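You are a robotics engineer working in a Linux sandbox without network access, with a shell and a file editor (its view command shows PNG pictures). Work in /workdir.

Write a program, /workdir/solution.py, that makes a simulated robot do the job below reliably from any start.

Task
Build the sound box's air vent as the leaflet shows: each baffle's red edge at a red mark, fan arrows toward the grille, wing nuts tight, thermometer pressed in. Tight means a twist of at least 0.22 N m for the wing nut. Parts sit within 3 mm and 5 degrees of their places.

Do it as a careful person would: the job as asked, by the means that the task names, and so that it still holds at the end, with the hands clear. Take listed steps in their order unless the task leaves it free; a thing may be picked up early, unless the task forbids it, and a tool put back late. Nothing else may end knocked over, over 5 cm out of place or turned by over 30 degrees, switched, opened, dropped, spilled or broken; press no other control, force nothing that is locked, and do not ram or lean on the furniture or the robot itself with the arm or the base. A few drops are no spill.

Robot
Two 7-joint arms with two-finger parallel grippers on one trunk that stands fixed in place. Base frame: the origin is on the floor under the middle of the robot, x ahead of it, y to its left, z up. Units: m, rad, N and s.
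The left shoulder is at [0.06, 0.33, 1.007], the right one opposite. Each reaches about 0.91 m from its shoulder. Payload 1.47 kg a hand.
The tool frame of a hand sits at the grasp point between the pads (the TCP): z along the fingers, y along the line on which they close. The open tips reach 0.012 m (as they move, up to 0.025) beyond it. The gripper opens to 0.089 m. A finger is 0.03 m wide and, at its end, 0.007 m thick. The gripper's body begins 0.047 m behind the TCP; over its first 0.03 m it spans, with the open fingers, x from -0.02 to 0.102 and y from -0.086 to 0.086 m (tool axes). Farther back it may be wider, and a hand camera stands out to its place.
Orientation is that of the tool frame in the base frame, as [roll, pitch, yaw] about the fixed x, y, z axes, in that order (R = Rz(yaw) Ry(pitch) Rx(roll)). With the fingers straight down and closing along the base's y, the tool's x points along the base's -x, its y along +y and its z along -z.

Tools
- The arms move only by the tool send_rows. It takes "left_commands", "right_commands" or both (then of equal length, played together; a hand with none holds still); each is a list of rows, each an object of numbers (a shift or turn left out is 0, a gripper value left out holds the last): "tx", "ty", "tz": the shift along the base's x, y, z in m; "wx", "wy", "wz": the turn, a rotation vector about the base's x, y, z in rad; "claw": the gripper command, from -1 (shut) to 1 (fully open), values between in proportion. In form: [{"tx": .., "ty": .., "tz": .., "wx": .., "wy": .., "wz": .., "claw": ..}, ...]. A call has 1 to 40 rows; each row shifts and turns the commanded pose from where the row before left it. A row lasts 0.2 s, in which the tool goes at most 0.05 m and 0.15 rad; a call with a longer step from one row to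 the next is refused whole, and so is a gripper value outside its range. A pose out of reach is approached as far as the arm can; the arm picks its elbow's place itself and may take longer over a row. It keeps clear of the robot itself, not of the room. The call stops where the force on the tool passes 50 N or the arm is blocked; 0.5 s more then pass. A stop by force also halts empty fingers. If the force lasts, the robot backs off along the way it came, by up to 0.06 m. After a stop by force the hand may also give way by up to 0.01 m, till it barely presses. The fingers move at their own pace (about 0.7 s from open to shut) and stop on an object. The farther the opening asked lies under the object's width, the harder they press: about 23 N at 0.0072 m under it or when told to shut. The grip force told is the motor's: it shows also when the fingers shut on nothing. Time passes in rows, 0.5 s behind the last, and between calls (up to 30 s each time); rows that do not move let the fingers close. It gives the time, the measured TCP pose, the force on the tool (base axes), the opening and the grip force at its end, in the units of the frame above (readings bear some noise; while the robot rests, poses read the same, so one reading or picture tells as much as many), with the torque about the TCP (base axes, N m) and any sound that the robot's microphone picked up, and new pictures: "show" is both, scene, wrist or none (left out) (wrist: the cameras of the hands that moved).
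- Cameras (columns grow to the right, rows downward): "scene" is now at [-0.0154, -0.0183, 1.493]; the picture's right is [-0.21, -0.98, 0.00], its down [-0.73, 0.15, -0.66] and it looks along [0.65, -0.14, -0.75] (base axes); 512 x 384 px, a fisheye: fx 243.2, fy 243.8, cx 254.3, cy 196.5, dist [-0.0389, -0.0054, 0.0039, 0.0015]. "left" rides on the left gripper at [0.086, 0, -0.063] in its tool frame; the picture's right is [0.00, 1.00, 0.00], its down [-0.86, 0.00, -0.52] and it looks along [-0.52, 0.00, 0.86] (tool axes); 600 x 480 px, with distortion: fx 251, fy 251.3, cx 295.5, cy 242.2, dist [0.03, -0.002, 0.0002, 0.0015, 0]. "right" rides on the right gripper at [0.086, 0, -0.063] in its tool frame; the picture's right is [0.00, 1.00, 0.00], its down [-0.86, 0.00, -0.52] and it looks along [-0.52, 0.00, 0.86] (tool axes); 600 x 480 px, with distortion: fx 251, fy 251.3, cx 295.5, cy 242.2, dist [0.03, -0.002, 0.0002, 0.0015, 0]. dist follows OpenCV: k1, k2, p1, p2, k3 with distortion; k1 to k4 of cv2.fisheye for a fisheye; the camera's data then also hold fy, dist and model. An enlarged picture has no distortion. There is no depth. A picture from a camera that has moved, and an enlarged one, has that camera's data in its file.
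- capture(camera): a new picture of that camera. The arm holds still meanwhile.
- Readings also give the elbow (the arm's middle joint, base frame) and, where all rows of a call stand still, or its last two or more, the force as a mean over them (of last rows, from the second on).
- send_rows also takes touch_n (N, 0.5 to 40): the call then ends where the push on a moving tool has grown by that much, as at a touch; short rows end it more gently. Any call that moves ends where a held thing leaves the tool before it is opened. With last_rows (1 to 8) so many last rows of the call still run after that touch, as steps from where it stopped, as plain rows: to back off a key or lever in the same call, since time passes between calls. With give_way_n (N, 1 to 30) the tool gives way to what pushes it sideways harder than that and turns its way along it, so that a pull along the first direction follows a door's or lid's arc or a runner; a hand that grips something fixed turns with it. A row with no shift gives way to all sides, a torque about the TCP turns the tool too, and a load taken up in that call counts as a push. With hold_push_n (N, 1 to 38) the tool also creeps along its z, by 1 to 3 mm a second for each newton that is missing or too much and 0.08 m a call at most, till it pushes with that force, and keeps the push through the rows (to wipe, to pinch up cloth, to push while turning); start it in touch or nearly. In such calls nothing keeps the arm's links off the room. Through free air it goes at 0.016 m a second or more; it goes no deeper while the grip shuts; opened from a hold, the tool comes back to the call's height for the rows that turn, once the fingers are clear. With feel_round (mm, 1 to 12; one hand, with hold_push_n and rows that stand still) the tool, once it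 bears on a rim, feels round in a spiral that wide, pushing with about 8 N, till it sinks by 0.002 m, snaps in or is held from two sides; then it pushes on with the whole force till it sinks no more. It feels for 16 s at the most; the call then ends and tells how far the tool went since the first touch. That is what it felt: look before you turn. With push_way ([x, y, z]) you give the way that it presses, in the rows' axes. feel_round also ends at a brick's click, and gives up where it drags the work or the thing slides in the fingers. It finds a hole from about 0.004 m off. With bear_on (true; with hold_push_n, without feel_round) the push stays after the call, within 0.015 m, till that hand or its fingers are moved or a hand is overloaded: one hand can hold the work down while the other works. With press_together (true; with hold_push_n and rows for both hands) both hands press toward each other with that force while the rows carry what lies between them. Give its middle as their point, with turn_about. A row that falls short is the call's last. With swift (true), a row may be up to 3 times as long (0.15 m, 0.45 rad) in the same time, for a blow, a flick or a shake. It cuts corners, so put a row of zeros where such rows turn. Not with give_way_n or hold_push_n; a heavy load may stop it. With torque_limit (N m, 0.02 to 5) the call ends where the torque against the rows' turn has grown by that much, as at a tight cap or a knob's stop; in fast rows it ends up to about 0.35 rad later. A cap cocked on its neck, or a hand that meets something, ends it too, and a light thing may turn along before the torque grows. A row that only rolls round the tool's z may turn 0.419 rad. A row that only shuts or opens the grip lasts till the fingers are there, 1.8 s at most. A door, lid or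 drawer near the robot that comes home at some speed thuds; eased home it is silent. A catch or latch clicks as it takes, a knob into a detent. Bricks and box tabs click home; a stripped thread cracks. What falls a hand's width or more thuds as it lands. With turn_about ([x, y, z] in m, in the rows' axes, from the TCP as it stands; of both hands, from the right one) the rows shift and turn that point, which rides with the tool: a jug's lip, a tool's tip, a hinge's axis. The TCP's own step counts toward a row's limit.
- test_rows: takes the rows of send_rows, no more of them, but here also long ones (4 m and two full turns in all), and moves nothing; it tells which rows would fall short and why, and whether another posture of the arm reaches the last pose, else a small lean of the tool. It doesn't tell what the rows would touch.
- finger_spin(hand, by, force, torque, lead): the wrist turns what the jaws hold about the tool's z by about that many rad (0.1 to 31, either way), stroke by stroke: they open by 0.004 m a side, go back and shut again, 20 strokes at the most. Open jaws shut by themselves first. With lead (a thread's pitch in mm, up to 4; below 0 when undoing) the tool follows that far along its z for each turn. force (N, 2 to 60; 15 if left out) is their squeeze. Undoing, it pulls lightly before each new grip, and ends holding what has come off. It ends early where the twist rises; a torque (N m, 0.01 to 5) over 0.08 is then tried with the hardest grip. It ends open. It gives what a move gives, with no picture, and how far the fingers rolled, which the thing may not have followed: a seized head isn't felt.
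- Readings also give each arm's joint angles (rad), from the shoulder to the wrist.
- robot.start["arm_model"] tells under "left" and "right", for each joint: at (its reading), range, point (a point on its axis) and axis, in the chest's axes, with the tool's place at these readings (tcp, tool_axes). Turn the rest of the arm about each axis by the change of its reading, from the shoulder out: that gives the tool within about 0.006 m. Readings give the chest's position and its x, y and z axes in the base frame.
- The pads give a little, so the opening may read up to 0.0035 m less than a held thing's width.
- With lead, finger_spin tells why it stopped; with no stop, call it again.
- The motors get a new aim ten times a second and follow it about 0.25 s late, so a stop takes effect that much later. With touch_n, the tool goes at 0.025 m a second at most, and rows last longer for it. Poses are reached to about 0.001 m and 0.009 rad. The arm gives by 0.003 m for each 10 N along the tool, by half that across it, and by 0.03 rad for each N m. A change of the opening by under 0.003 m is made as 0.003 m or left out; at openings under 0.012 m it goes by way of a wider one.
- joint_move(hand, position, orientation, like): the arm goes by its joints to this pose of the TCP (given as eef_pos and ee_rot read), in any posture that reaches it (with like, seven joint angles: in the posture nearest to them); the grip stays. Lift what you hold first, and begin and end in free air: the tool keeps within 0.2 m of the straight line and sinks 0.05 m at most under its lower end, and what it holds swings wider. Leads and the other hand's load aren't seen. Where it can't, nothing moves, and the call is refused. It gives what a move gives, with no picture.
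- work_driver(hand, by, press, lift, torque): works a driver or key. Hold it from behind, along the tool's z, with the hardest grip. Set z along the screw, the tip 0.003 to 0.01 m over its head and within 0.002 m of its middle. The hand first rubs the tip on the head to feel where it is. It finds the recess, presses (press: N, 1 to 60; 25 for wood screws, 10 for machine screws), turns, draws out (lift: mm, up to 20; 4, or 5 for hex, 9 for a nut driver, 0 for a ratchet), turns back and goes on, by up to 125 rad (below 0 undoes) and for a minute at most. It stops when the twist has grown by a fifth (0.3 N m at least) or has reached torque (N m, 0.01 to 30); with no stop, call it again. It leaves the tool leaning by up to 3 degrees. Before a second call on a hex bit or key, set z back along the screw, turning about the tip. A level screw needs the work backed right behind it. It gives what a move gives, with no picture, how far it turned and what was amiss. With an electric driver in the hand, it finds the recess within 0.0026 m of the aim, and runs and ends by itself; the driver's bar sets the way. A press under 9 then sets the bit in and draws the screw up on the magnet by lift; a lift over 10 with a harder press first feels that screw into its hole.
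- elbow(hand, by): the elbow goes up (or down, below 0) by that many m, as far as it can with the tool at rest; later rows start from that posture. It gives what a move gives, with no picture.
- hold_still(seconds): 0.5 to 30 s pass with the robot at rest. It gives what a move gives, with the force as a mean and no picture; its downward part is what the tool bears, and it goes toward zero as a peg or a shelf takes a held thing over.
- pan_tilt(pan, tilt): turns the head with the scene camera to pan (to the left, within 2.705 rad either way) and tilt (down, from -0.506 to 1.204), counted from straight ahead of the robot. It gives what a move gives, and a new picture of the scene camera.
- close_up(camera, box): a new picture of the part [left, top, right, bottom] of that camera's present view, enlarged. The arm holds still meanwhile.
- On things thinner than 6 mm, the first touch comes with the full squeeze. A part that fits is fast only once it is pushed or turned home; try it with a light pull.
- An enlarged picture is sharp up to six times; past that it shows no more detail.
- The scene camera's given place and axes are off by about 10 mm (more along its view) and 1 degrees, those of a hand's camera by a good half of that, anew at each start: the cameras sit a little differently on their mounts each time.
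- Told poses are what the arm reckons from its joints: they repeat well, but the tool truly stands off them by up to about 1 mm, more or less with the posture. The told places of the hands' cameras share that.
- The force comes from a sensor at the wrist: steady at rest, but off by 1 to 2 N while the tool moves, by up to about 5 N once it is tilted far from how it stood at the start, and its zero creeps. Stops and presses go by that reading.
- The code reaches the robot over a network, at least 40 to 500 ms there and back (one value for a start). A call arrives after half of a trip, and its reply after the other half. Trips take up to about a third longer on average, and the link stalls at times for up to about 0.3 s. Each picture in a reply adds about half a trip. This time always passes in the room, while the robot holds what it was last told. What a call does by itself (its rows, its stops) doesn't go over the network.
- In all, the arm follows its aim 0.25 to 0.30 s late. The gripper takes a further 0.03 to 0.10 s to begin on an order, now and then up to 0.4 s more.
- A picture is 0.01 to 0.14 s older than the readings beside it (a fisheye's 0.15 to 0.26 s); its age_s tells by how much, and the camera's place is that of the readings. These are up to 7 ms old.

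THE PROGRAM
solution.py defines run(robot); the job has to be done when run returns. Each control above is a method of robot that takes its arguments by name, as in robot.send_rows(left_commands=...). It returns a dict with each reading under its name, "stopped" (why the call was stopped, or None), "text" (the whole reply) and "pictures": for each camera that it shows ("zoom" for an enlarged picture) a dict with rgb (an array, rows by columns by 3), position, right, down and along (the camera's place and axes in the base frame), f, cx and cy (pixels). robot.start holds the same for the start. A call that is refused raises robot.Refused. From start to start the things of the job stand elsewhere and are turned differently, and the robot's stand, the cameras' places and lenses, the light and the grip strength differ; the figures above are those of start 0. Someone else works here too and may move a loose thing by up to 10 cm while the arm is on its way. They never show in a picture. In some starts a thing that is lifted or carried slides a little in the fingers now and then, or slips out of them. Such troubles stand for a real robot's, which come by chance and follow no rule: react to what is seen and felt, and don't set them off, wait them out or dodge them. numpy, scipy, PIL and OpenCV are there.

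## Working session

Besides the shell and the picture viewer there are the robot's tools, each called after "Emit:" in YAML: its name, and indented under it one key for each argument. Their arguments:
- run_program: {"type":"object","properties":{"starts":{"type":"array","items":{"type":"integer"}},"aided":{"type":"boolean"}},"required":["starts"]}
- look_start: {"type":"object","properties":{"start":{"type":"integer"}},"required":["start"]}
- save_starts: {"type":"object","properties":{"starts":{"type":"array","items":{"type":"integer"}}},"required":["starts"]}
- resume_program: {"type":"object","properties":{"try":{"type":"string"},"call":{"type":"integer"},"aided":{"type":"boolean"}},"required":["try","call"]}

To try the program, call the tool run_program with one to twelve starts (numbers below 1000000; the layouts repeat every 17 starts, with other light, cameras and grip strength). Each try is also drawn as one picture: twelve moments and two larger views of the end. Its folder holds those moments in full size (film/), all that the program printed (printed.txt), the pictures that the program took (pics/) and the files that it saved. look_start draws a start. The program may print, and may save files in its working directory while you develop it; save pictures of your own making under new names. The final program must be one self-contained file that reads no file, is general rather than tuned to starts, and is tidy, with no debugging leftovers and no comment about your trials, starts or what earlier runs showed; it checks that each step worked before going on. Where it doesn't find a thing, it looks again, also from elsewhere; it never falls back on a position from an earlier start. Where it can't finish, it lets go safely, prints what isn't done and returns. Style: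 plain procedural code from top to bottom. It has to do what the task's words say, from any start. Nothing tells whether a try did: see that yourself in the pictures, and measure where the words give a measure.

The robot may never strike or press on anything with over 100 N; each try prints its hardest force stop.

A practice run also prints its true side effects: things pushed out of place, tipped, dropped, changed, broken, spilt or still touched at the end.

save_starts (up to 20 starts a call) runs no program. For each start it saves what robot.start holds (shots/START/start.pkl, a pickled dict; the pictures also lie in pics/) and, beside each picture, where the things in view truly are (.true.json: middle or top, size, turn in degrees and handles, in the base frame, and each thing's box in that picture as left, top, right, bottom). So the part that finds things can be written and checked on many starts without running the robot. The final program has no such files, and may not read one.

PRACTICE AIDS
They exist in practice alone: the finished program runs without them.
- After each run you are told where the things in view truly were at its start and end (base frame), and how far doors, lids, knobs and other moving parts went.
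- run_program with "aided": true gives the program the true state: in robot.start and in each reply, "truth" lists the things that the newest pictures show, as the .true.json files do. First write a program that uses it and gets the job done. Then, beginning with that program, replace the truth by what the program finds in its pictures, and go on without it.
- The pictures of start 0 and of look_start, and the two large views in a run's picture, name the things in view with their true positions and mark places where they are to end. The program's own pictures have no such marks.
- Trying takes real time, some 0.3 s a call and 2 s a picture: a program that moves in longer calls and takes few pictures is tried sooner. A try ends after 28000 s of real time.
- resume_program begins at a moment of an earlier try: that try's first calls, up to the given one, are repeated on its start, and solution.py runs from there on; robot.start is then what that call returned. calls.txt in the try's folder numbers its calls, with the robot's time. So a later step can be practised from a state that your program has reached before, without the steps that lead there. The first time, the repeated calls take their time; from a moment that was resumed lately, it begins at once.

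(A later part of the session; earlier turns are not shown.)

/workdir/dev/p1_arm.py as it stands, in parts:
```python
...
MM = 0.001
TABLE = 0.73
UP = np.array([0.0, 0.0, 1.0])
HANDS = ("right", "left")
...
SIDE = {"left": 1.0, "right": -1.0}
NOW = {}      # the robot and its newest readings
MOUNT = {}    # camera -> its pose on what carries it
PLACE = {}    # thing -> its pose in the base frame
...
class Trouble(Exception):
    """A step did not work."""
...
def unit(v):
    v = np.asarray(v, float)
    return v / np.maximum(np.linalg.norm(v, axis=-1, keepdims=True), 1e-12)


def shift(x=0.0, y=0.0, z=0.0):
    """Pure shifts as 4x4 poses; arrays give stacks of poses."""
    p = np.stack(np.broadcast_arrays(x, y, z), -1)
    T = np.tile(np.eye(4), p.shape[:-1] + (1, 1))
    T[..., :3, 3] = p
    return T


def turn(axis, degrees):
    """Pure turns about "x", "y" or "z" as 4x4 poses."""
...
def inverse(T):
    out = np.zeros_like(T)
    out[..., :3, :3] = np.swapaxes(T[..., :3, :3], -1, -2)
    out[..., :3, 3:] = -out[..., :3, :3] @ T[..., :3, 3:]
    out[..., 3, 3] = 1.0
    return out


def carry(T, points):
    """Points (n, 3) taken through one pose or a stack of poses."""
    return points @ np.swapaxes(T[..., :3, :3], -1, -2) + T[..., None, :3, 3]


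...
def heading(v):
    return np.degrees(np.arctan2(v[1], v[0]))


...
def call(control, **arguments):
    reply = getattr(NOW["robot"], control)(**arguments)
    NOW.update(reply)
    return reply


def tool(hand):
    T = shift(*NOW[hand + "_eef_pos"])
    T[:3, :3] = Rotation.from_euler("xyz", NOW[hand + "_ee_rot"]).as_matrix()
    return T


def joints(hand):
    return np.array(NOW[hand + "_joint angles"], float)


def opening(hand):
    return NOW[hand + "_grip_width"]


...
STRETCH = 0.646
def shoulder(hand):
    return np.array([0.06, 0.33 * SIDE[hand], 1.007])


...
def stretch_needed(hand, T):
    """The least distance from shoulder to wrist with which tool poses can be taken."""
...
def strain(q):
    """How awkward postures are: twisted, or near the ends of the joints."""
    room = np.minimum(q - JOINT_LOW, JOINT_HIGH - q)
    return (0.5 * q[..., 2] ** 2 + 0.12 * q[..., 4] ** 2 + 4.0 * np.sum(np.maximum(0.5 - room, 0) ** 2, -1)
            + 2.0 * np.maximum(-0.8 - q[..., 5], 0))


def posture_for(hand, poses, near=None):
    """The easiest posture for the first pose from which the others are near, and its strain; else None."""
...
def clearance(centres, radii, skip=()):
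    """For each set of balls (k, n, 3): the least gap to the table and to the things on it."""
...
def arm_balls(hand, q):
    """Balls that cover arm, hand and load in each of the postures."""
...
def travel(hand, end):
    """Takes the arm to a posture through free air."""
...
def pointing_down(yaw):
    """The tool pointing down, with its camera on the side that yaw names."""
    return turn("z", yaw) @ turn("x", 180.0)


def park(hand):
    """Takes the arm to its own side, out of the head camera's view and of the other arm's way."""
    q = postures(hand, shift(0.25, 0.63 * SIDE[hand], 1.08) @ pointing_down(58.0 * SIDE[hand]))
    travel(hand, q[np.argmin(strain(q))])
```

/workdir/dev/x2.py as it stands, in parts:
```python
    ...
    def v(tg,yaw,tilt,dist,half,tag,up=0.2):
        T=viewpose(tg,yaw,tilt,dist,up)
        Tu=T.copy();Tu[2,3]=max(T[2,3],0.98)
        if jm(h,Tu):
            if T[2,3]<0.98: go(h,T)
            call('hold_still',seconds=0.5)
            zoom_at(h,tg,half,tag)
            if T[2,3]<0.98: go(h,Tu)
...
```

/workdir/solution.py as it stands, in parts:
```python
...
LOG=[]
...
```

```bash
cd /workdir; cat > dev/p2_shapes.py <<'E'
# ---------------------------------------------------------------- the things' shapes, in mm

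SLOTS = {"filter": -136, "fan": 108, "grille": 149}
RED_MARKS = ((-88, 1), (8, 1), (-40, -1), (56, -1))    # place along the duct and wall, in the leaflet's order
STUDS = (-187, 187)
THERMOMETER_HOLE = 80
PLATES = {"baffle": (18, 47), "filter": (14, 47), "grille": (6, 47), "fan": (25, 46)}    # thickness, half side
SHAPES = {}


def kind(name):
    return name.rstrip(" 0123456789")


def shape(name):
    """Solids, upright rods, edges (point, tangent, two normals) and patches (point, normal, area, colour)."""
    if kind(name) not in SHAPES:
        parts = {"solids": [], "screens": [], "rods": [], "edges": [], "patches": []}
        draw(kind(name), parts)
        made = {"solids": np.array(parts["solids"], float) * MM,
                "screens": np.array(parts["screens"], float).reshape(-1, 2, 3) * MM,
                "rods": np.array(parts["rods"], float).reshape(-1, 3) * MM,
                "edges": np.array(parts["edges"], float) * ([MM] * 3 + [1] * 9),
                "patches": np.array(parts["patches"], float) * ([MM] * 3 + [1] * 3 + [MM * MM, 1])}
        made["hull"] = np.concatenate([box_outline(low, high) for low, high in made["solids"]])
        made["middle"] = (made["hull"].min(0) + made["hull"].max(0)) / 2
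        made["radius"] = np.linalg.norm(made["hull"] - made["middle"], axis=1).max()
        SHAPES[kind(name)] = made
    return SHAPES[kind(name)]


def box_outline(low, high):
    return np.array(list(itertools.product(*[np.linspace(a, b, int((b - a) / 0.04) + 2) for a, b in zip(low, high)])))


def spread(low, high, pitch):
    count = max(1, int(round((high - low) / pitch)))
    return low + (np.arange(count) + 0.5) * (high - low) / count


def add_line(parts, a, b, normal, other=None, pitch=4.0, trim=0.5):
    a, b = np.array(a, float), np.array(b, float)
    for s in spread(trim, np.linalg.norm(b - a) - trim, pitch):
        parts["edges"].append(np.r_[a + s * unit(b - a), unit(b - a), normal, normal if other is None else other])


def add_ring(parts, x, z, radius, facing, rim, count=16):
    for a in spread(0, 2 * np.pi, 2 * np.pi / count):
        out, face = np.array([np.cos(a), np.sin(a), 0]), facing * UP
        parts["edges"].append(np.r_[[x, 0, z] + radius * out, np.cross(UP, out), face, out if rim else face])


def add_patch(parts, low, high, normal, colour, pitch=8.0):
    grid = list(itertools.product(*[spread(min(a, b), max(a, b), pitch) for a, b in zip(low, high)]))
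    area = np.prod([abs(b - a) for a, b in zip(low, high) if a != b]) / len(grid)
    parts["patches"] += [np.r_[p, normal, area, list(COLOURS).index(colour)] for p in grid]


def add_box(parts, low, high, colour=None, trim=3.0, pitch=4.0, solid=True):
    """A box that hides what is behind it; with a colour, its faces count too."""
    ends, axes = np.array([low, high], float), np.eye(3)
    parts["screens"].append(ends)
    if solid:
        parts["solids"].append(ends)
    for i, j, k in ((0, 1, 2), (1, 2, 0), (2, 0, 1)):
        length = ends[1, k] - ends[0, k]
        for s, t in itertools.product((0, 1), (0, 1)):
            a = ends[0].copy()
            a[i], a[j] = ends[s, i], ends[t, j]
            if length > 3 * trim:
                add_line(parts, a, a + length * axes[k], (2 * s - 1) * axes[i], (2 * t - 1) * axes[j], pitch, trim)
        for s in (0, 1) if colour else ():
            face = ends.copy()
            face[:, k] = ends[s, k]
            add_patch(parts, face[0], face[1], (2 * s - 1) * axes[k], colour, 2.5 * pitch)


def add_plate(parts, thick, half, colour, corner=3.0):
    """The rim of a square plate with round corners; x is its normal."""
    t, (X, Y, Z) = thick / 2, np.eye(3)
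    parts["screens"] += [[[-t, -a, -b], [t, a, b]] for a, b in ((half, half - corner), (half - corner, half))]
    for out, along in ((Y, Z), (Z, -Y), (-Y, -Z), (-Z, Y)):
        a, b = half * (out - along), half * (out + along)
        add_patch(parts, a - t * X, b + t * X, out, colour, 4.0 + thick / 8)
        for s in (1, -1):
            add_line(parts, a + s * t * X, b + s * t * X, out, s * X, 3.0, corner + 1)
        for angle in spread(0, np.pi / 2, np.pi / 8):
            n = [np.cos(angle + d) * out + np.sin(angle + d) * along for d in (0, -np.pi / 16, np.pi / 16)]
            p = (half - corner) * (out + along) + corner * n[0]
            add_line(parts, p - t * X, p + t * X, 0.5 * n[1], 0.5 * n[2], (thick - 2) / 5, 1.0)


def add_frame(parts, x, half, window, colour, filling):
    """Both faces of a square frame."""
    X = np.eye(3)[0]
    for s, e in itertools.product((1, -1), (1, -1)):
        add_patch(parts, [s * x, -half, e * window], [s * x, half, e * half], s * X, colour)
        add_patch(parts, [s * x, e * window, -window], [s * x, e * half, window], s * X, colour)
        if filling:
            add_patch(parts, [s * x, 0, -window], [s * x, e * window, window], s * X, filling, 12.0)
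            add_line(parts, [s * x, -window, e * window], [s * x, window, e * window], s * X)
            add_line(parts, [s * x, e * window, -window], [s * x, e * window, window], s * X)


def add_rod(parts, low, high, radius, colour):
    parts["rods"].append([low, high, radius])
    parts["solids"].append([[-radius, -radius, low], [radius, radius, high]])
    for a, z in itertools.product(spread(0, 2 * np.pi, np.pi / 6), spread(low, high, 5.0)) if colour else ():
        out = np.array([np.cos(a), np.sin(a), 0])
        area = radius * np.pi / 6 * (high - low) / len(spread(low, high, 5.0))
        parts["patches"].append(np.r_[radius * out + z * UP, out, area, list(COLOURS).index(colour)])


def draw(what, parts):
    """The duct's x points to its outlet and its y to its near wall; a baffle's y to its red edge."""
    X, Y, Z = np.eye(3)
    if what == "duct":
        parts["solids"].append([[-197, -57, 0], [197, 57, 9]])
        for s in (1, -1):
            wall, bar = sorted((48 * s, 57 * s)), sorted((177 * s, 197 * s))
            blocks = [[[-197, wall[0], 0], [197, wall[1], 105]], [[bar[0], -48, 93], [bar[1], 48, 105]]]
            parts["screens"] += blocks
            parts["solids"] += blocks + [[[187 * s - 3, -3, 105], [187 * s + 3, 3, 120]],
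                                         [[-150, 45 * s - 3, 9], [159, 45 * s + 3, 103]]]
            add_line(parts, [-197, 57 * s, 105], [197, 57 * s, 105], Z, pitch=6)
            add_line(parts, [-177, 48 * s, 105], [177, 48 * s, 105], Z, pitch=8)
            add_line(parts, [197 * s, -57, 105], [197 * s, 57, 105], Z)
            add_line(parts, [177 * s, -48, 105], [177 * s, 48, 105], Z, pitch=6)
            add_patch(parts, [-197, 57 * s, 0], [197, 57 * s, 105], s * Y, "wood", 18)
        add_patch(parts, [-197, -57, 105], [197, 57, 105], Z, "wood", 16)
        for x, s in RED_MARKS:
            for _ in range(8):
                add_patch(parts, [x - 10, 48 * s, 105], [x + 10, 57 * s, 105], Z, "red")
            for e in (10, -10):
                add_line(parts, [x + e, 48 * s, 105], [x + e, 57 * s, 105], Z, pitch=1.2, trim=1)
    elif what == "lid":
        add_box(parts, [-35, -8, 9], [35, 8, 33], trim=99)
        add_box(parts, [-197, -57, 0], [197, 57, 9], trim=999)
        add_patch(parts, [-197, -57, 9], [197, 57, 9], Z, "wood", 12)
        for s in (1, -1):
            add_line(parts, [-197, 57 * s, 9], [197, 57 * s, 9], Z, pitch=5, trim=3)
            add_line(parts, [197 * s, -57, 9], [197 * s, 57, 9], Z, trim=3)
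            add_ring(parts, 187 * s, 9, 3.65, 1, False)
        add_ring(parts, THERMOMETER_HOLE, 9, 5.15, 1, False, 24)
    elif what == "baffle":
        parts["solids"] += [[[-3, -47, -47], [3, 47, 47]], [[-9, -39.5, -43], [9, 5.5, 43]]]
        add_plate(parts, 6, 47, "wood")
        parts["patches"] = [np.r_[p[:7], list(COLOURS).index("red")] if abs(p[2]) > 46.9 and 8.5 < p[1] < 43.8 else p
                            for p in parts["patches"]]
        parts["screens"].append([[-9, -39.5, -43], [9, 5.5, 43]])
        for s, e in itertools.product((1, -1), (1, -1)):
            add_patch(parts, [9 * s, -39.5, 0], [9 * s, 5.5, 43 * e], s * X, "black", 11)
            add_patch(parts, [3 * s, -39.5, 43 * e], [9 * s, 5.5, 43 * e], e * Z, "black")
            add_patch(parts, [3 * s, 8.5, 38 * e], [3 * s, 43.8, 47 * e], s * X, "red")
            add_line(parts, [3 * s, 8.5, 38 * e], [3 * s, 38.5, 38 * e], s * X)
            y = 26.15 + 17.65 * s
            add_line(parts, [-3, y, 47 * e], [3, y, 47 * e], e * Z, pitch=0.8, trim=1)
    elif what in ("filter", "grille"):
        t = PLATES[what][0] / 2
        colour, filling = ("white", "blue") if what == "filter" else ("green", None)
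        parts["solids"].append([[-t, -47, -47], [t, 47, 47]])
        add_plate(parts, 2 * t, 47, colour)
        add_frame(parts, t, 47, 38, colour, filling)
    elif what == "fan":
        parts["solids"].append([[-12.5, -46, -46], [12.5, 46, 46]])
        add_plate(parts, 25, 46, "black", 4.0)
        add_frame(parts, 12.5, 46, 30, "black", None)
    elif what == "wing nut":
        add_rod(parts, 0, 10, 6.0, None)
        parts["solids"] = [[[-7, -7, 0], [7, 7, 10]], [[-19, -1.5, 6], [19, 1.5, 19]]]
        add_ring(parts, 0, 10, 6.0, 1, False, 24)
        add_ring(parts, 0, 10, 3.25, 1, False)
        for a in spread(0, 2 * np.pi, np.pi / 6):
            x, y = 4.6 * np.cos(a), 4.6 * np.sin(a)
            add_patch(parts, [x - 1.3, y - 1.3, 10], [x + 1.3, y + 1.3, 10], Z, "steel")
        for s, e in itertools.product((1, -1), (1.5, -1.5)):
            add_line(parts, [6.5 * s, e, 11.5], [11.5 * s, e, 18.3], unit([-s, 0, 0.75]), pitch=1.5)
            add_line(parts, [12 * s, e, 19], [17.5 * s, e, 18.7], Z, pitch=0.7)
            add_patch(parts, [11 * s, 0, 19], [18 * s, e, 19], Z, "steel", 2.0)
    elif what == "thermometer":
        add_rod(parts, -6, 6, 21.0, "steel")
        add_rod(parts, -10, -6, 9.5, "black")
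        add_rod(parts, -16, -10, 5.2, "black")
        add_rod(parts, -69, -18, 1.75, "steel")
        add_ring(parts, 0, 5.6, 20.8, 1, True, 40)
        add_ring(parts, 0, -5.6, 20.8, -1, True, 40)
        for x, y, s in itertools.product(spread(-21, 21, 5), spread(-21, 21, 5), (1, -1)):
            colour = "black" if s < 0 and np.hypot(x, y) < 9.5 else "steel"
            if np.hypot(x, y) < 20.5:
                add_patch(parts, [x - 2.6, y - 2.6, 6 * s], [x + 2.6, y + 2.6, 6 * s], s * Z, colour)
    elif what == "rack":
        add_box(parts, [-100, -60, 0], [100, 60, 22], "brown", 5)
    elif what == "nut holder":
        add_box(parts, [-90, -30, 0], [90, 30, 60], "brown", 5)
    elif what == "leaflet":
        add_box(parts, [-210, -148, -20], [210, 148, 0], trim=999)
        add_patch(parts, [-210, -148, 0], [210, 148, 0], Z, "white", 16)


E
cat > dev/p3_see.py <<'E'
# ---------------------------------------------------------------- pictures

COLOURS = {"table": 0, "wood": 0, "red": 0, "orange": 0, "green": 0, "brown": 0, "white": 0, "black": 0, "blue": 0, "steel": 0}


def told_pose(picture):
    T = shift(*picture["position"])
    T[:3, :3] = Rotation.from_matrix(np.array([picture["right"], picture["down"], picture["along"]]).T).as_matrix()
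    return T


def eye(view):
    return view["carrier"] @ MOUNT[view["camera"]]


def project(view, points):
    local = carry(inverse(eye(view)), points)
    return view["f"] * local[..., :2] / np.maximum(local[..., 2:], 1e-3) + [view["cx"], view["cy"]]


def hand_view(hand, points):
    """An enlarged picture, by a hand's camera, of the space that the points take up."""
    lens = NOW["robot"].start["pictures"][hand]
    size = np.array(lens["rgb"].shape[1::-1])
    spots = np.clip(project(dict(lens, camera=hand, carrier=tool(hand)), points), 0, size)
    half = np.minimum(np.maximum(np.ptp(spots, axis=0) / 2, 40), size / 2)
    middle = np.clip((spots.min(0) + spots.max(0)) / 2, half, size - half)
    reply = call("close_up", camera=hand, box=[int(v) for v in np.r_[middle - half, middle + half]])
    return dict(reply["pictures"]["zoom"], camera=hand, carrier=tool(hand), opening=opening(hand))


def head_view():
    """The whole work place in one sharp picture, put together from enlarged ones."""
    lens = call("pan_tilt", pan=-0.12, tilt=0.85)["pictures"]["scene"]
    f, cx, cy = 900.0, 850.0, 400.0
    rgb = np.zeros((1020, 1700, 3), np.uint8)
    for column, row in itertools.product((-1, 1, 0), (0, 1)):
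        angles = np.array([0.48 * column - 0.25, 0.44 * row - 0.40, 0.48 * column + 0.25, 0.44 * row + 0.06])
        box = lens["f"] * angles + [lens["cx"], lens["cy"]] * 2
        piece = call("close_up", camera="scene", box=[int(v) for v in box])["pictures"]["zoom"]
        k = f / piece["f"]
        onto = np.array([[k, 0, cx - k * piece["cx"]], [0, k, cy - k * piece["cy"]]])
        covered = cv2.warpAffine(np.ones(piece["rgb"].shape[:2], np.float32), onto, rgb.shape[1::-1]) > 0.999
        rgb[covered] = cv2.warpAffine(piece["rgb"], onto, rgb.shape[1::-1])[covered]
    return {"rgb": rgb, "f": f, "cx": cx, "cy": cy, "camera": "scene", "carrier": told_pose(piece)}


def around(name, margin, T=None):
    """The corners of a thing's bounding box, grown by a margin."""
    hull = shape(name)["hull"]
    corners = np.array(list(itertools.product(*zip(hull.min(0) - margin, hull.max(0) + margin))))
    return carry(PLACE[name] if T is None else T, corners)


def middle_of(name):
    return carry(PLACE[name], shape(name)["middle"][None])[0]


def aim_camera(hand, target, distance, side=0.0, lean=0.0, skip=()):
    """Takes the hand to where its camera looks down on a point, with the camera near one side of the hand."""
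    outward = heading(target - shoulder(hand))
    options = list(itertools.product((0, -40, 40, -80, 80), (0, 12, 24, 36, 48), (0, -25, 25, -60, 60), (1, 1.2, 1.5)))
    options.sort(key=lambda o: abs(o[0]) / 4 + abs(o[1] - lean) + abs(o[2]) + 60 * o[3])
    for bearing, slant, roll, scale in options:
        T = (shift(*target) @ turn("z", outward + bearing) @ turn("y", -slant)
             @ pointing_down(side + roll - bearing - 90) @ shift(z=-distance * scale) @ turn("x", -12.0)
             @ inverse(MOUNT[hand]))
        found = posture_for(hand, [T], joints(hand)) if stretch_needed(hand, T) < STRETCH - 0.01 else None
        if found and strain(found[0]) < 1.2 and clearance(*arm_balls(hand, found[0]))[0] > 0.04:
            try:
                return travel(hand, found[0])
            except Trouble:
                continue
    raise Trouble("the %s hand finds no place to look from" % hand)


E
cat > dev/x3.py <<'E'
import pickle,os
def run(robot):
    NOW.update(robot.start,robot=robot);LOG=[]
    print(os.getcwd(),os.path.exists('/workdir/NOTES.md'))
    MOUNT['scene']=np.eye(4)
    for h in HANDS: MOUNT[h]=inverse(tool(h))@told_pose(robot.start['pictures'][h])
    for h in HANDS: park(h)
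    tr={}
    def note():
        for t in NOW.get('truth') or []: tr[(t['name'],tuple(t['centre']))]=t
    note()
    call("pan_tilt", pan=-0.12, tilt=0.85);note()
    call('close_up',camera='scene',box=[200,100,310,170]);note()
    LOG.append(dict(head_view(),tag='head'));note()
    def get(n): return [t for t in tr.values() if t['name']==n]
    d=get('plywood duct')[0];PLACE['duct']=shift(*d['centre'][:2],TABLE)@turn('z',d['yaw']%180)
    for d in get('leaflet'):
        print(d);PLACE['leaflet']=shift(*d['centre'])@turn('z',d['yaw']%180-180)@turn('x',63.)
    for h in HANDS:
        tg=carry(PLACE['duct'],np.array([[0.09*SIDE[h],0,0.105]]))[0]
        for side,lean in ((-140,36),(-50,0),(40,24),(130,12)):
            aim_camera(h,tg,0.27,side*SIDE[h],lean);print(h,joints(h))
            LOG.append(dict(hand_view(h,tg+0.13*np.array([[1,0,0],[-1,0,0],[0,1,0],[0,-1,0]])),tag='cal'));note()
        for n,r in ((('duct lid',.2),('green grille',.1),('fan',.08),('dial thermometer',.07),('wing nut',.07)) if h=='right' else (('baffle board',.1),)):
            tg=np.array(get(n)[0]['centre']);aim_camera(h,tg,0.26,0,0);print(n,joints(h))
            LOG.append(dict(hand_view(h,tg+r*np.array([[1,0,0],[-1,0,0],[0,1,0],[0,-1,0]])),tag=n));note()
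        park(h)
    pickle.dump(dict(views=LOG,truth=list(tr.values()),mount=MOUNT),open('log.pkl','wb'))
    print('.'*1500)
E
cat dev/p1_arm.py dev/p2_shapes.py dev/p3_see.py dev/x3.py > solution.py; sed -i "s/print('.'\*1500)/print(' '*1500)/" solution.py
```

```text
(no output)
```

Emit:
run_program:
  starts: [22,24]
  aided: true

```text
start 22: the program ran to its end; ended at 98 s after 63 calls; force stops 0; side effects: none; picture: runs/006_start22/film.png
truly, at the start (base frame, m): plywood duct middle [0.699, -0.002, 0.79], turned -79.0 degrees; green grille middle [0.574, -0.333, 0.781], turned -93.0 degrees; fan middle [0.641, -0.465, 0.776], turned -102.0 degrees; baffle board middle [0.664, 0.45, 0.781], turned -105.0 degrees; baffle board middle [0.651, 0.402, 0.781], turned -105.0 degrees; baffle board middle [0.638, 0.354, 0.781], turned -105.0 degrees; baffle board middle [0.624, 0.306, 0.781], turned -105.0 degrees; dust filter middle [0.578, -0.273, 0.781], turned -93.0 degrees; duct lid middle [0.493, -0.02, 0.746], turned -88.0 degrees; wing nut middle [0.716, -0.255, 0.799], turned -3.0 degrees; dial thermometer middle [0.886, -0.356, 0.742], turned -79.0 degrees; baffle holder middle [0.644, 0.378, 0.741], turned -105.0 degrees
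truly, at the end (base frame, m): plywood duct middle [0.699, -0.002, 0.79], turned -79.0 degrees; green grille middle [0.574, -0.333, 0.781], turned -93.0 degrees; fan middle [0.641, -0.465, 0.776], turned -102.0 degrees; baffle board middle [0.664, 0.45, 0.781], turned -105.0 degrees; baffle board middle [0.651, 0.402, 0.781], turned -105.0 degrees; baffle board middle [0.638, 0.354, 0.781], turned -105.0 degrees; baffle board middle [0.624, 0.306, 0.781], turned -105.0 degrees; dust filter middle [0.578, -0.273, 0.781], turned -93.0 degrees; duct lid middle [0.493, -0.02, 0.746], turned -88.0 degrees; dial thermometer middle [0.886, -0.356, 0.742], turned -79.0 degrees
/workdir/runs/006_start22 True
right [-0.178  0.305  0.452  1.689  0.164  0.843 -2.714]
right [ 0.019  0.527  0.243  1.269  0.171  1.18  -1.052]
right [ 0.463  0.052 -0.021  2.173 -0.824  0.372  1.538]
right [ 0.553  0.546 -0.059  1.211 -0.267  1.244  2.546]
duct lid [ 0.536 -0.12   0.086  2.443  0.016  0.487 -0.007]
green grille [-3.000e-03 -2.440e-01  0.000e+00  2.454e+00 -2.000e-03  5.990e-01
 -2.000e-03]
fan [-0.117  0.031 -0.11   2.178  0.     0.597  0.005]
dial thermometer [-0.017  0.902 -0.019  0.962  0.009  0.941  0.002]
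wing nut [ 0.087  0.208  0.031  1.883 -0.016  0.717  0.014]
left [-0.168  0.194  0.433  1.822  0.243  0.824 -2.775]
left [ 0.079  0.401  0.161  1.445  0.248  1.133 -1.115]
left [ 0.534 -0.045 -0.07   2.283 -0.857  0.363  1.566]
left [ 0.59   0.41  -0.061  1.421 -0.279  1.169  2.578]
baffle board [-0.127  0.087 -0.07   2.091  0.01   0.632 -0.012]

start 24: the program ran to its end; ended at 101 s after 61 calls; force stops 0; side effects: none; picture: runs/006_start24/film.png
truly, at the start (base frame, m): plywood duct middle [0.62, -0.135, 0.79], turned -103.0 degrees; green grille middle [0.458, -0.48, 0.781], turned -82.0 degrees; fan middle [0.677, -0.651, 0.776], turned 8.0 degrees; baffle board middle [0.484, 0.282, 0.781], turned -59.0 degrees; baffle board middle [0.51, 0.239, 0.781], turned -59.0 degrees; baffle board middle [0.535, 0.196, 0.781], turned -59.0 degrees; baffle board middle [0.561, 0.153, 0.781], turned -59.0 degrees; dust filter middle [0.45, -0.421, 0.781], turned -82.0 degrees; duct lid middle [0.444, -0.117, 0.746], turned -91.0 degrees; wing nut middle [0.588, -0.41, 0.799], turned 6.0 degrees; wing nut middle [0.594, -0.465, 0.799], turned 6.0 degrees; dial thermometer middle [0.6, -0.525, 0.773], turned -84.0 degrees; baffle holder middle [0.522, 0.217, 0.741], turned -59.0 degrees; fan holder middle [0.459, -0.485, 0.741], turned -82.0 degrees; wing nut holder middle [0.595, -0.47, 0.762], turned -84.0 degrees
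truly, at the end (base frame, m): plywood duct middle [0.62, -0.135, 0.79], turned -103.0 degrees; green grille middle [0.458, -0.48, 0.781], turned -82.0 degrees; fan middle [0.677, -0.651, 0.776], turned 8.0 degrees; baffle board middle [0.484, 0.282, 0.781], turned -59.0 degrees; baffle board middle [0.51, 0.239, 0.781], turned -59.0 degrees; baffle board middle [0.535, 0.196, 0.781], turned -59.0 degrees; baffle board middle [0.561, 0.153, 0.781], turned -59.0 degrees; dust filter middle [0.45, -0.421, 0.781], turned -82.0 degrees; duct lid middle [0.444, -0.117, 0.746], turned -91.0 degrees; wing nut middle [0.588, -0.41, 0.799], turned 6.0 degrees; wing nut middle [0.594, -0.465, 0.799], turned 6.0 degrees; dial thermometer middle [0.6, -0.525, 0.773], turned -84.0 degrees; fan holder middle [0.459, -0.485, 0.741], turned -82.0 degrees
/workdir/runs/006_start24 True
right [ 0.538 -0.237 -0.483  2.262  0.222  0.77  -2.793]
right [ 0.714 -0.002 -0.719  1.96   0.335  1.047 -1.225]
right [ 0.332 -0.452 -0.003  2.663 -0.824  0.403  1.562]
right [ 0.347  0.297  0.042  1.515 -0.262  1.396  2.548]
duct lid [ 0.496 -0.456  0.01   2.742  0.007  0.52   0.   ]
green grille [-0.356 -0.585 -0.005  2.721 -0.003  0.67   0.003]
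fan [-0.463  0.347 -0.021  1.759  0.009  0.702 -0.005]
dial thermometer [-3.820e-01 -3.000e-02  3.700e-02  2.257e+00 -2.000e-03  5.860e-01
  5.000e-03]
wing nut [-1.730e-01 -1.990e-01  2.100e-02  2.358e+00  3.000e-03  6.490e-01
 -2.000e-03]
left [-2.000e-03  2.810e-01  4.970e-01  1.730e+00  1.660e-01  8.270e-01
 -2.721e+00]
left [ 0.281  0.499  0.188  1.304  0.204  1.173 -1.075]
left [ 0.778  0.031 -0.115  2.197 -0.827  0.363  1.534]
left [ 0.833  0.513 -0.131  1.271 -0.232  1.213  2.532]
baffle board [ 0.255 -0.583 -0.145  2.716 -0.131  0.672  0.096]
```

```bash
cd /workdir; for d in $(ls -d runs/* | tail -2); do cat $d/printed.txt | cut -c1-200; done
```

```text
/workdir/runs/006_start22 True
right [-0.178  0.305  0.452  1.689  0.164  0.843 -2.714]
right [ 0.019  0.527  0.243  1.269  0.171  1.18  -1.052]
right [ 0.463  0.052 -0.021  2.173 -0.824  0.372  1.538]
right [ 0.553  0.546 -0.059  1.211 -0.267  1.244  2.546]
duct lid [ 0.536 -0.12   0.086  2.443  0.016  0.487 -0.007]
green grille [-3.000e-03 -2.440e-01  0.000e+00  2.454e+00 -2.000e-03  5.990e-01
 -2.000e-03]
fan [-0.117  0.031 -0.11   2.178  0.     0.597  0.005]
dial thermometer [-0.017  0.902 -0.019  0.962  0.009  0.941  0.002]
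wing nut [ 0.087  0.208  0.031  1.883 -0.016  0.717  0.014]
left [-0.168  0.194  0.433  1.822  0.243  0.824 -2.775]
left [ 0.079  0.401  0.161  1.445  0.248  1.133 -1.115]
left [ 0.534 -0.045 -0.07   2.283 -0.857  0.363  1.566]
left [ 0.59   0.41  -0.061  1.421 -0.279  1.169  2.578]
baffle board [-0.127  0.087 -0.07   2.091  0.01   0.632 -0.012]
                                                                                                                                                                                                        
/workdir/runs/006_start24 True
right [ 0.538 -0.237 -0.483  2.262  0.222  0.77  -2.793]
right [ 0.714 -0.002 -0.719  1.96   0.335  1.047 -1.225]
right [ 0.332 -0.452 -0.003  2.663 -0.824  0.403  1.562]
right [ 0.347  0.297  0.042  1.515 -0.262  1.396  2.548]
duct lid [ 0.496 -0.456  0.01   2.742  0.007  0.52   0.   ]
green grille [-0.356 -0.585 -0.005  2.721 -0.003  0.67   0.003]
fan [-0.463  0.347 -0.021  1.759  0.009  0.702 -0.005]
dial thermometer [-3.820e-01 -3.000e-02  3.700e-02  2.257e+00 -2.000e-03  5.860e-01
  5.000e-03]
wing nut [-1.730e-01 -1.990e-01  2.100e-02  2.358e+00  3.000e-03  6.490e-01
 -2.000e-03]
left [-2.000e-03  2.810e-01  4.970e-01  1.730e+00  1.660e-01  8.270e-01
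 -2.721e+00]
left [ 0.281  0.499  0.188  1.304  0.204  1.173 -1.075]
left [ 0.778  0.031 -0.115  2.197 -0.827  0.363  1.534]
left [ 0.833  0.513 -0.131  1.271 -0.232  1.213  2.532]
baffle board [ 0.255 -0.583 -0.145  2.716 -0.131  0.672  0.096]
                                                                                                                                                                                                        
```

```bash
cd /workdir; cat > tools/t2.py <<'E'
import pickle,cv2,numpy as np
L=pickle.load(open('runs/006_start22/log.pkl','rb'))
V=L['views']
a=cv2.resize(V[0]['rgb'][:,:,::-1],(1500,900))
sm=[cv2.resize(v['rgb'][:,:,::-1],(300,240),interpolation=cv2.INTER_AREA) for v in V[1:]];sm.append(sm[0]*0)
cv2.imwrite('pics/m.png',np.vstack([a]+[np.hstack(sm[i:i+5]) for i in (0,5,10)]))
E
python3 tools/t2.py
```

```text
(no output)
```

View /workdir/pics/m.png

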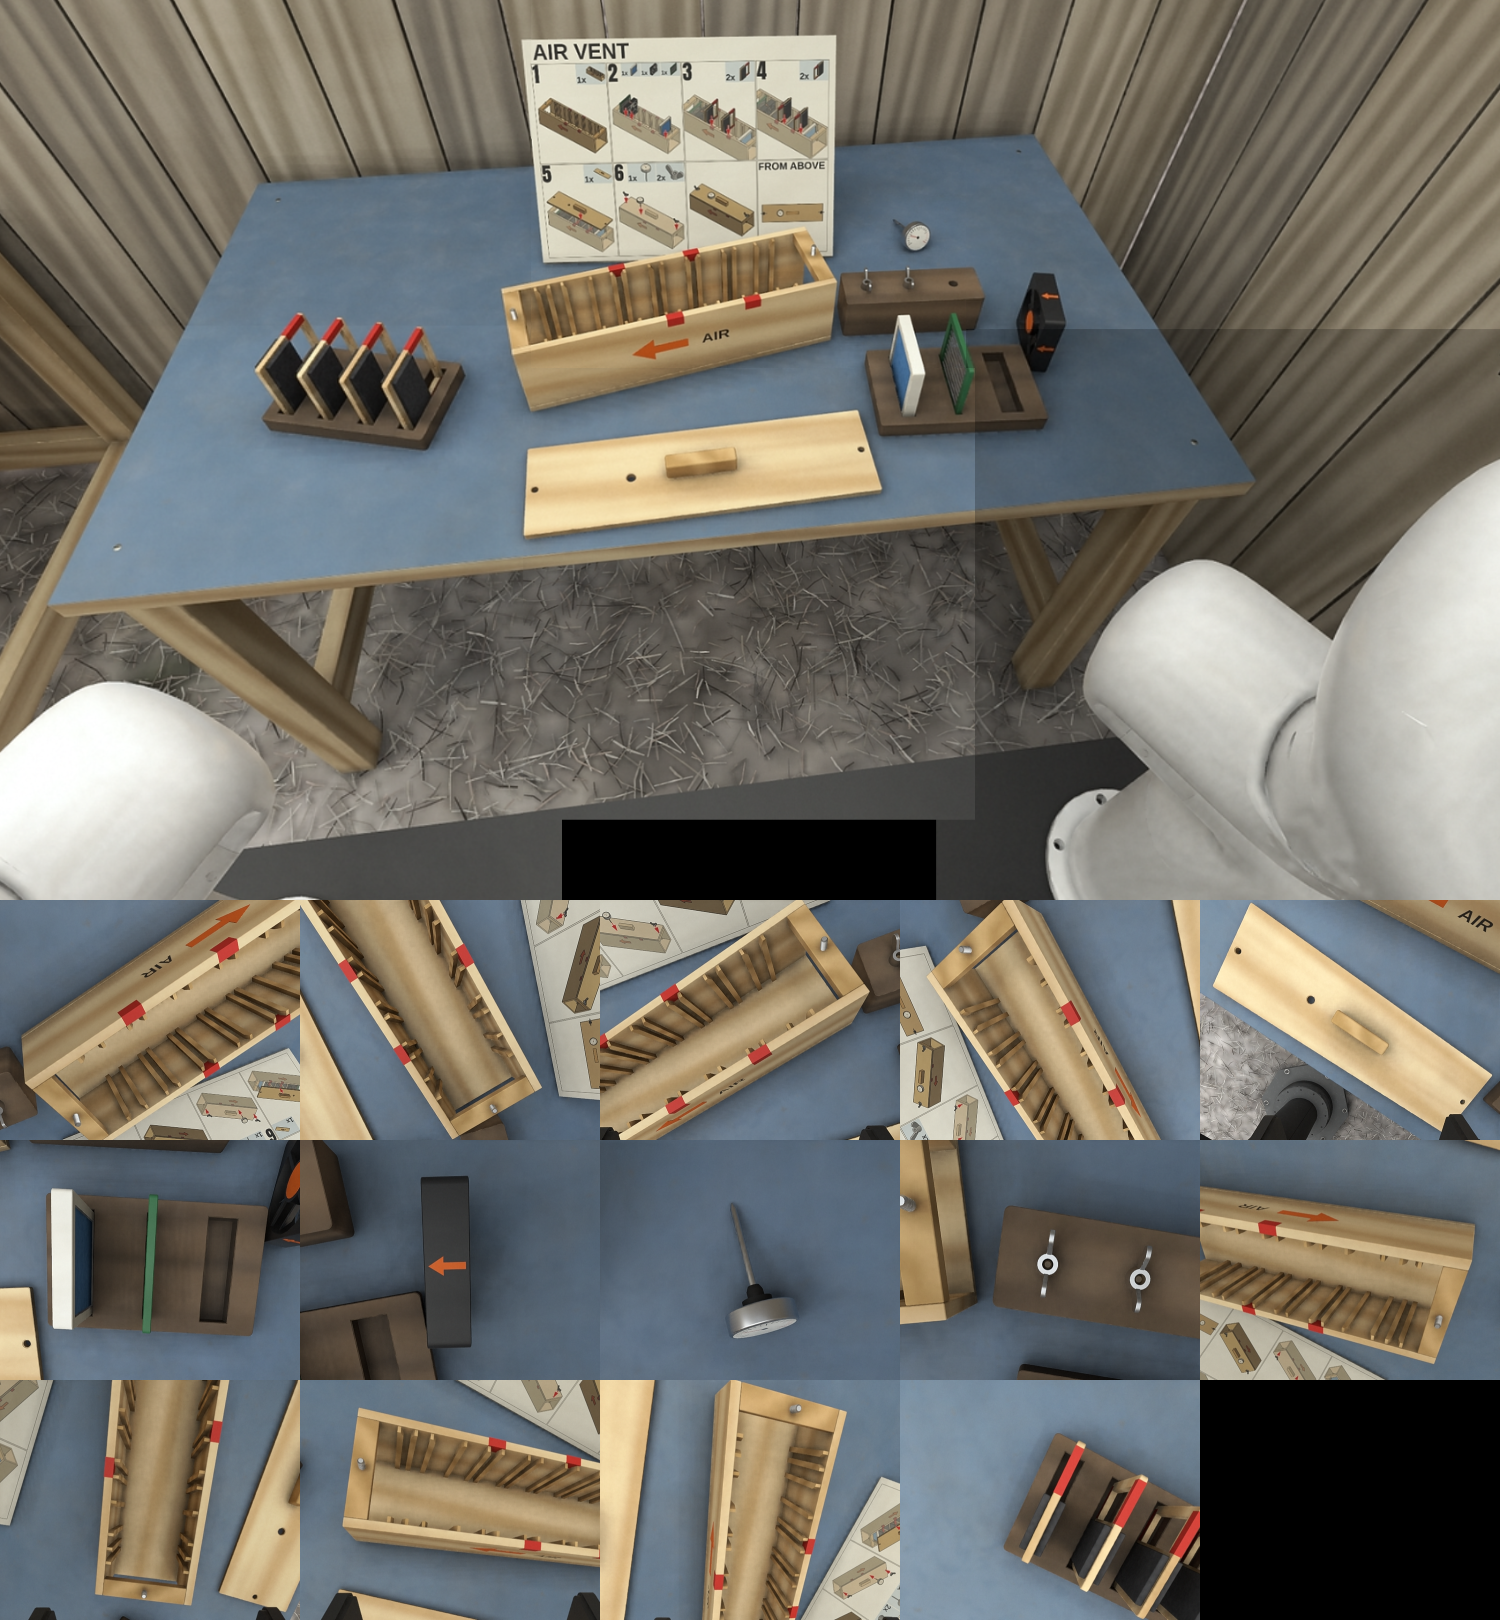

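```bash
cd /workdir; sed -i "s/;print(h,joints(h))//; s/;print(n,joints(h))//; /print(' '\*1500)/d; /os.getcwd/d; s/print(d);//" dev/x3.py
python3 - <<'E'
s=open('dev/p3_see.py').read()
s=s.replace('''    for column, row in itertools.product((-1, 1, 0), (0, 1)):''','''    for row, column in itertools.product((0, 1), (0, -1, 1)):''')
s=s.replace('''        rgb[covered] = cv2.warpAffine(piece["rgb"], onto, rgb.shape[1::-1])[covered]
''','''        laid = cv2.warpAffine(piece["rgb"], onto, rgb.shape[1::-1])
        filled = rgb.any(2)
        both = covered & filled
        exposure = np.median((rgb[both] + 0.5) / (laid[both] + 0.5), 0) if both.any() else 1.0
        rgb[covered & ~filled] = np.clip(laid[covered & ~filled] * exposure, 1, 255)
''')
s=s.replace("0.44 * row - 0.40, 0.48 * column + 0.25, 0.44 * row + 0.06","0.42 * row - 0.40, 0.48 * column + 0.25, 0.42 * row + 0.08")
open('dev/p3_see.py','w').write(s)
E
cat dev/p1_arm.py dev/p2_shapes.py dev/p3_see.py dev/x3.py > solution.py
```

```text
(no output)
```

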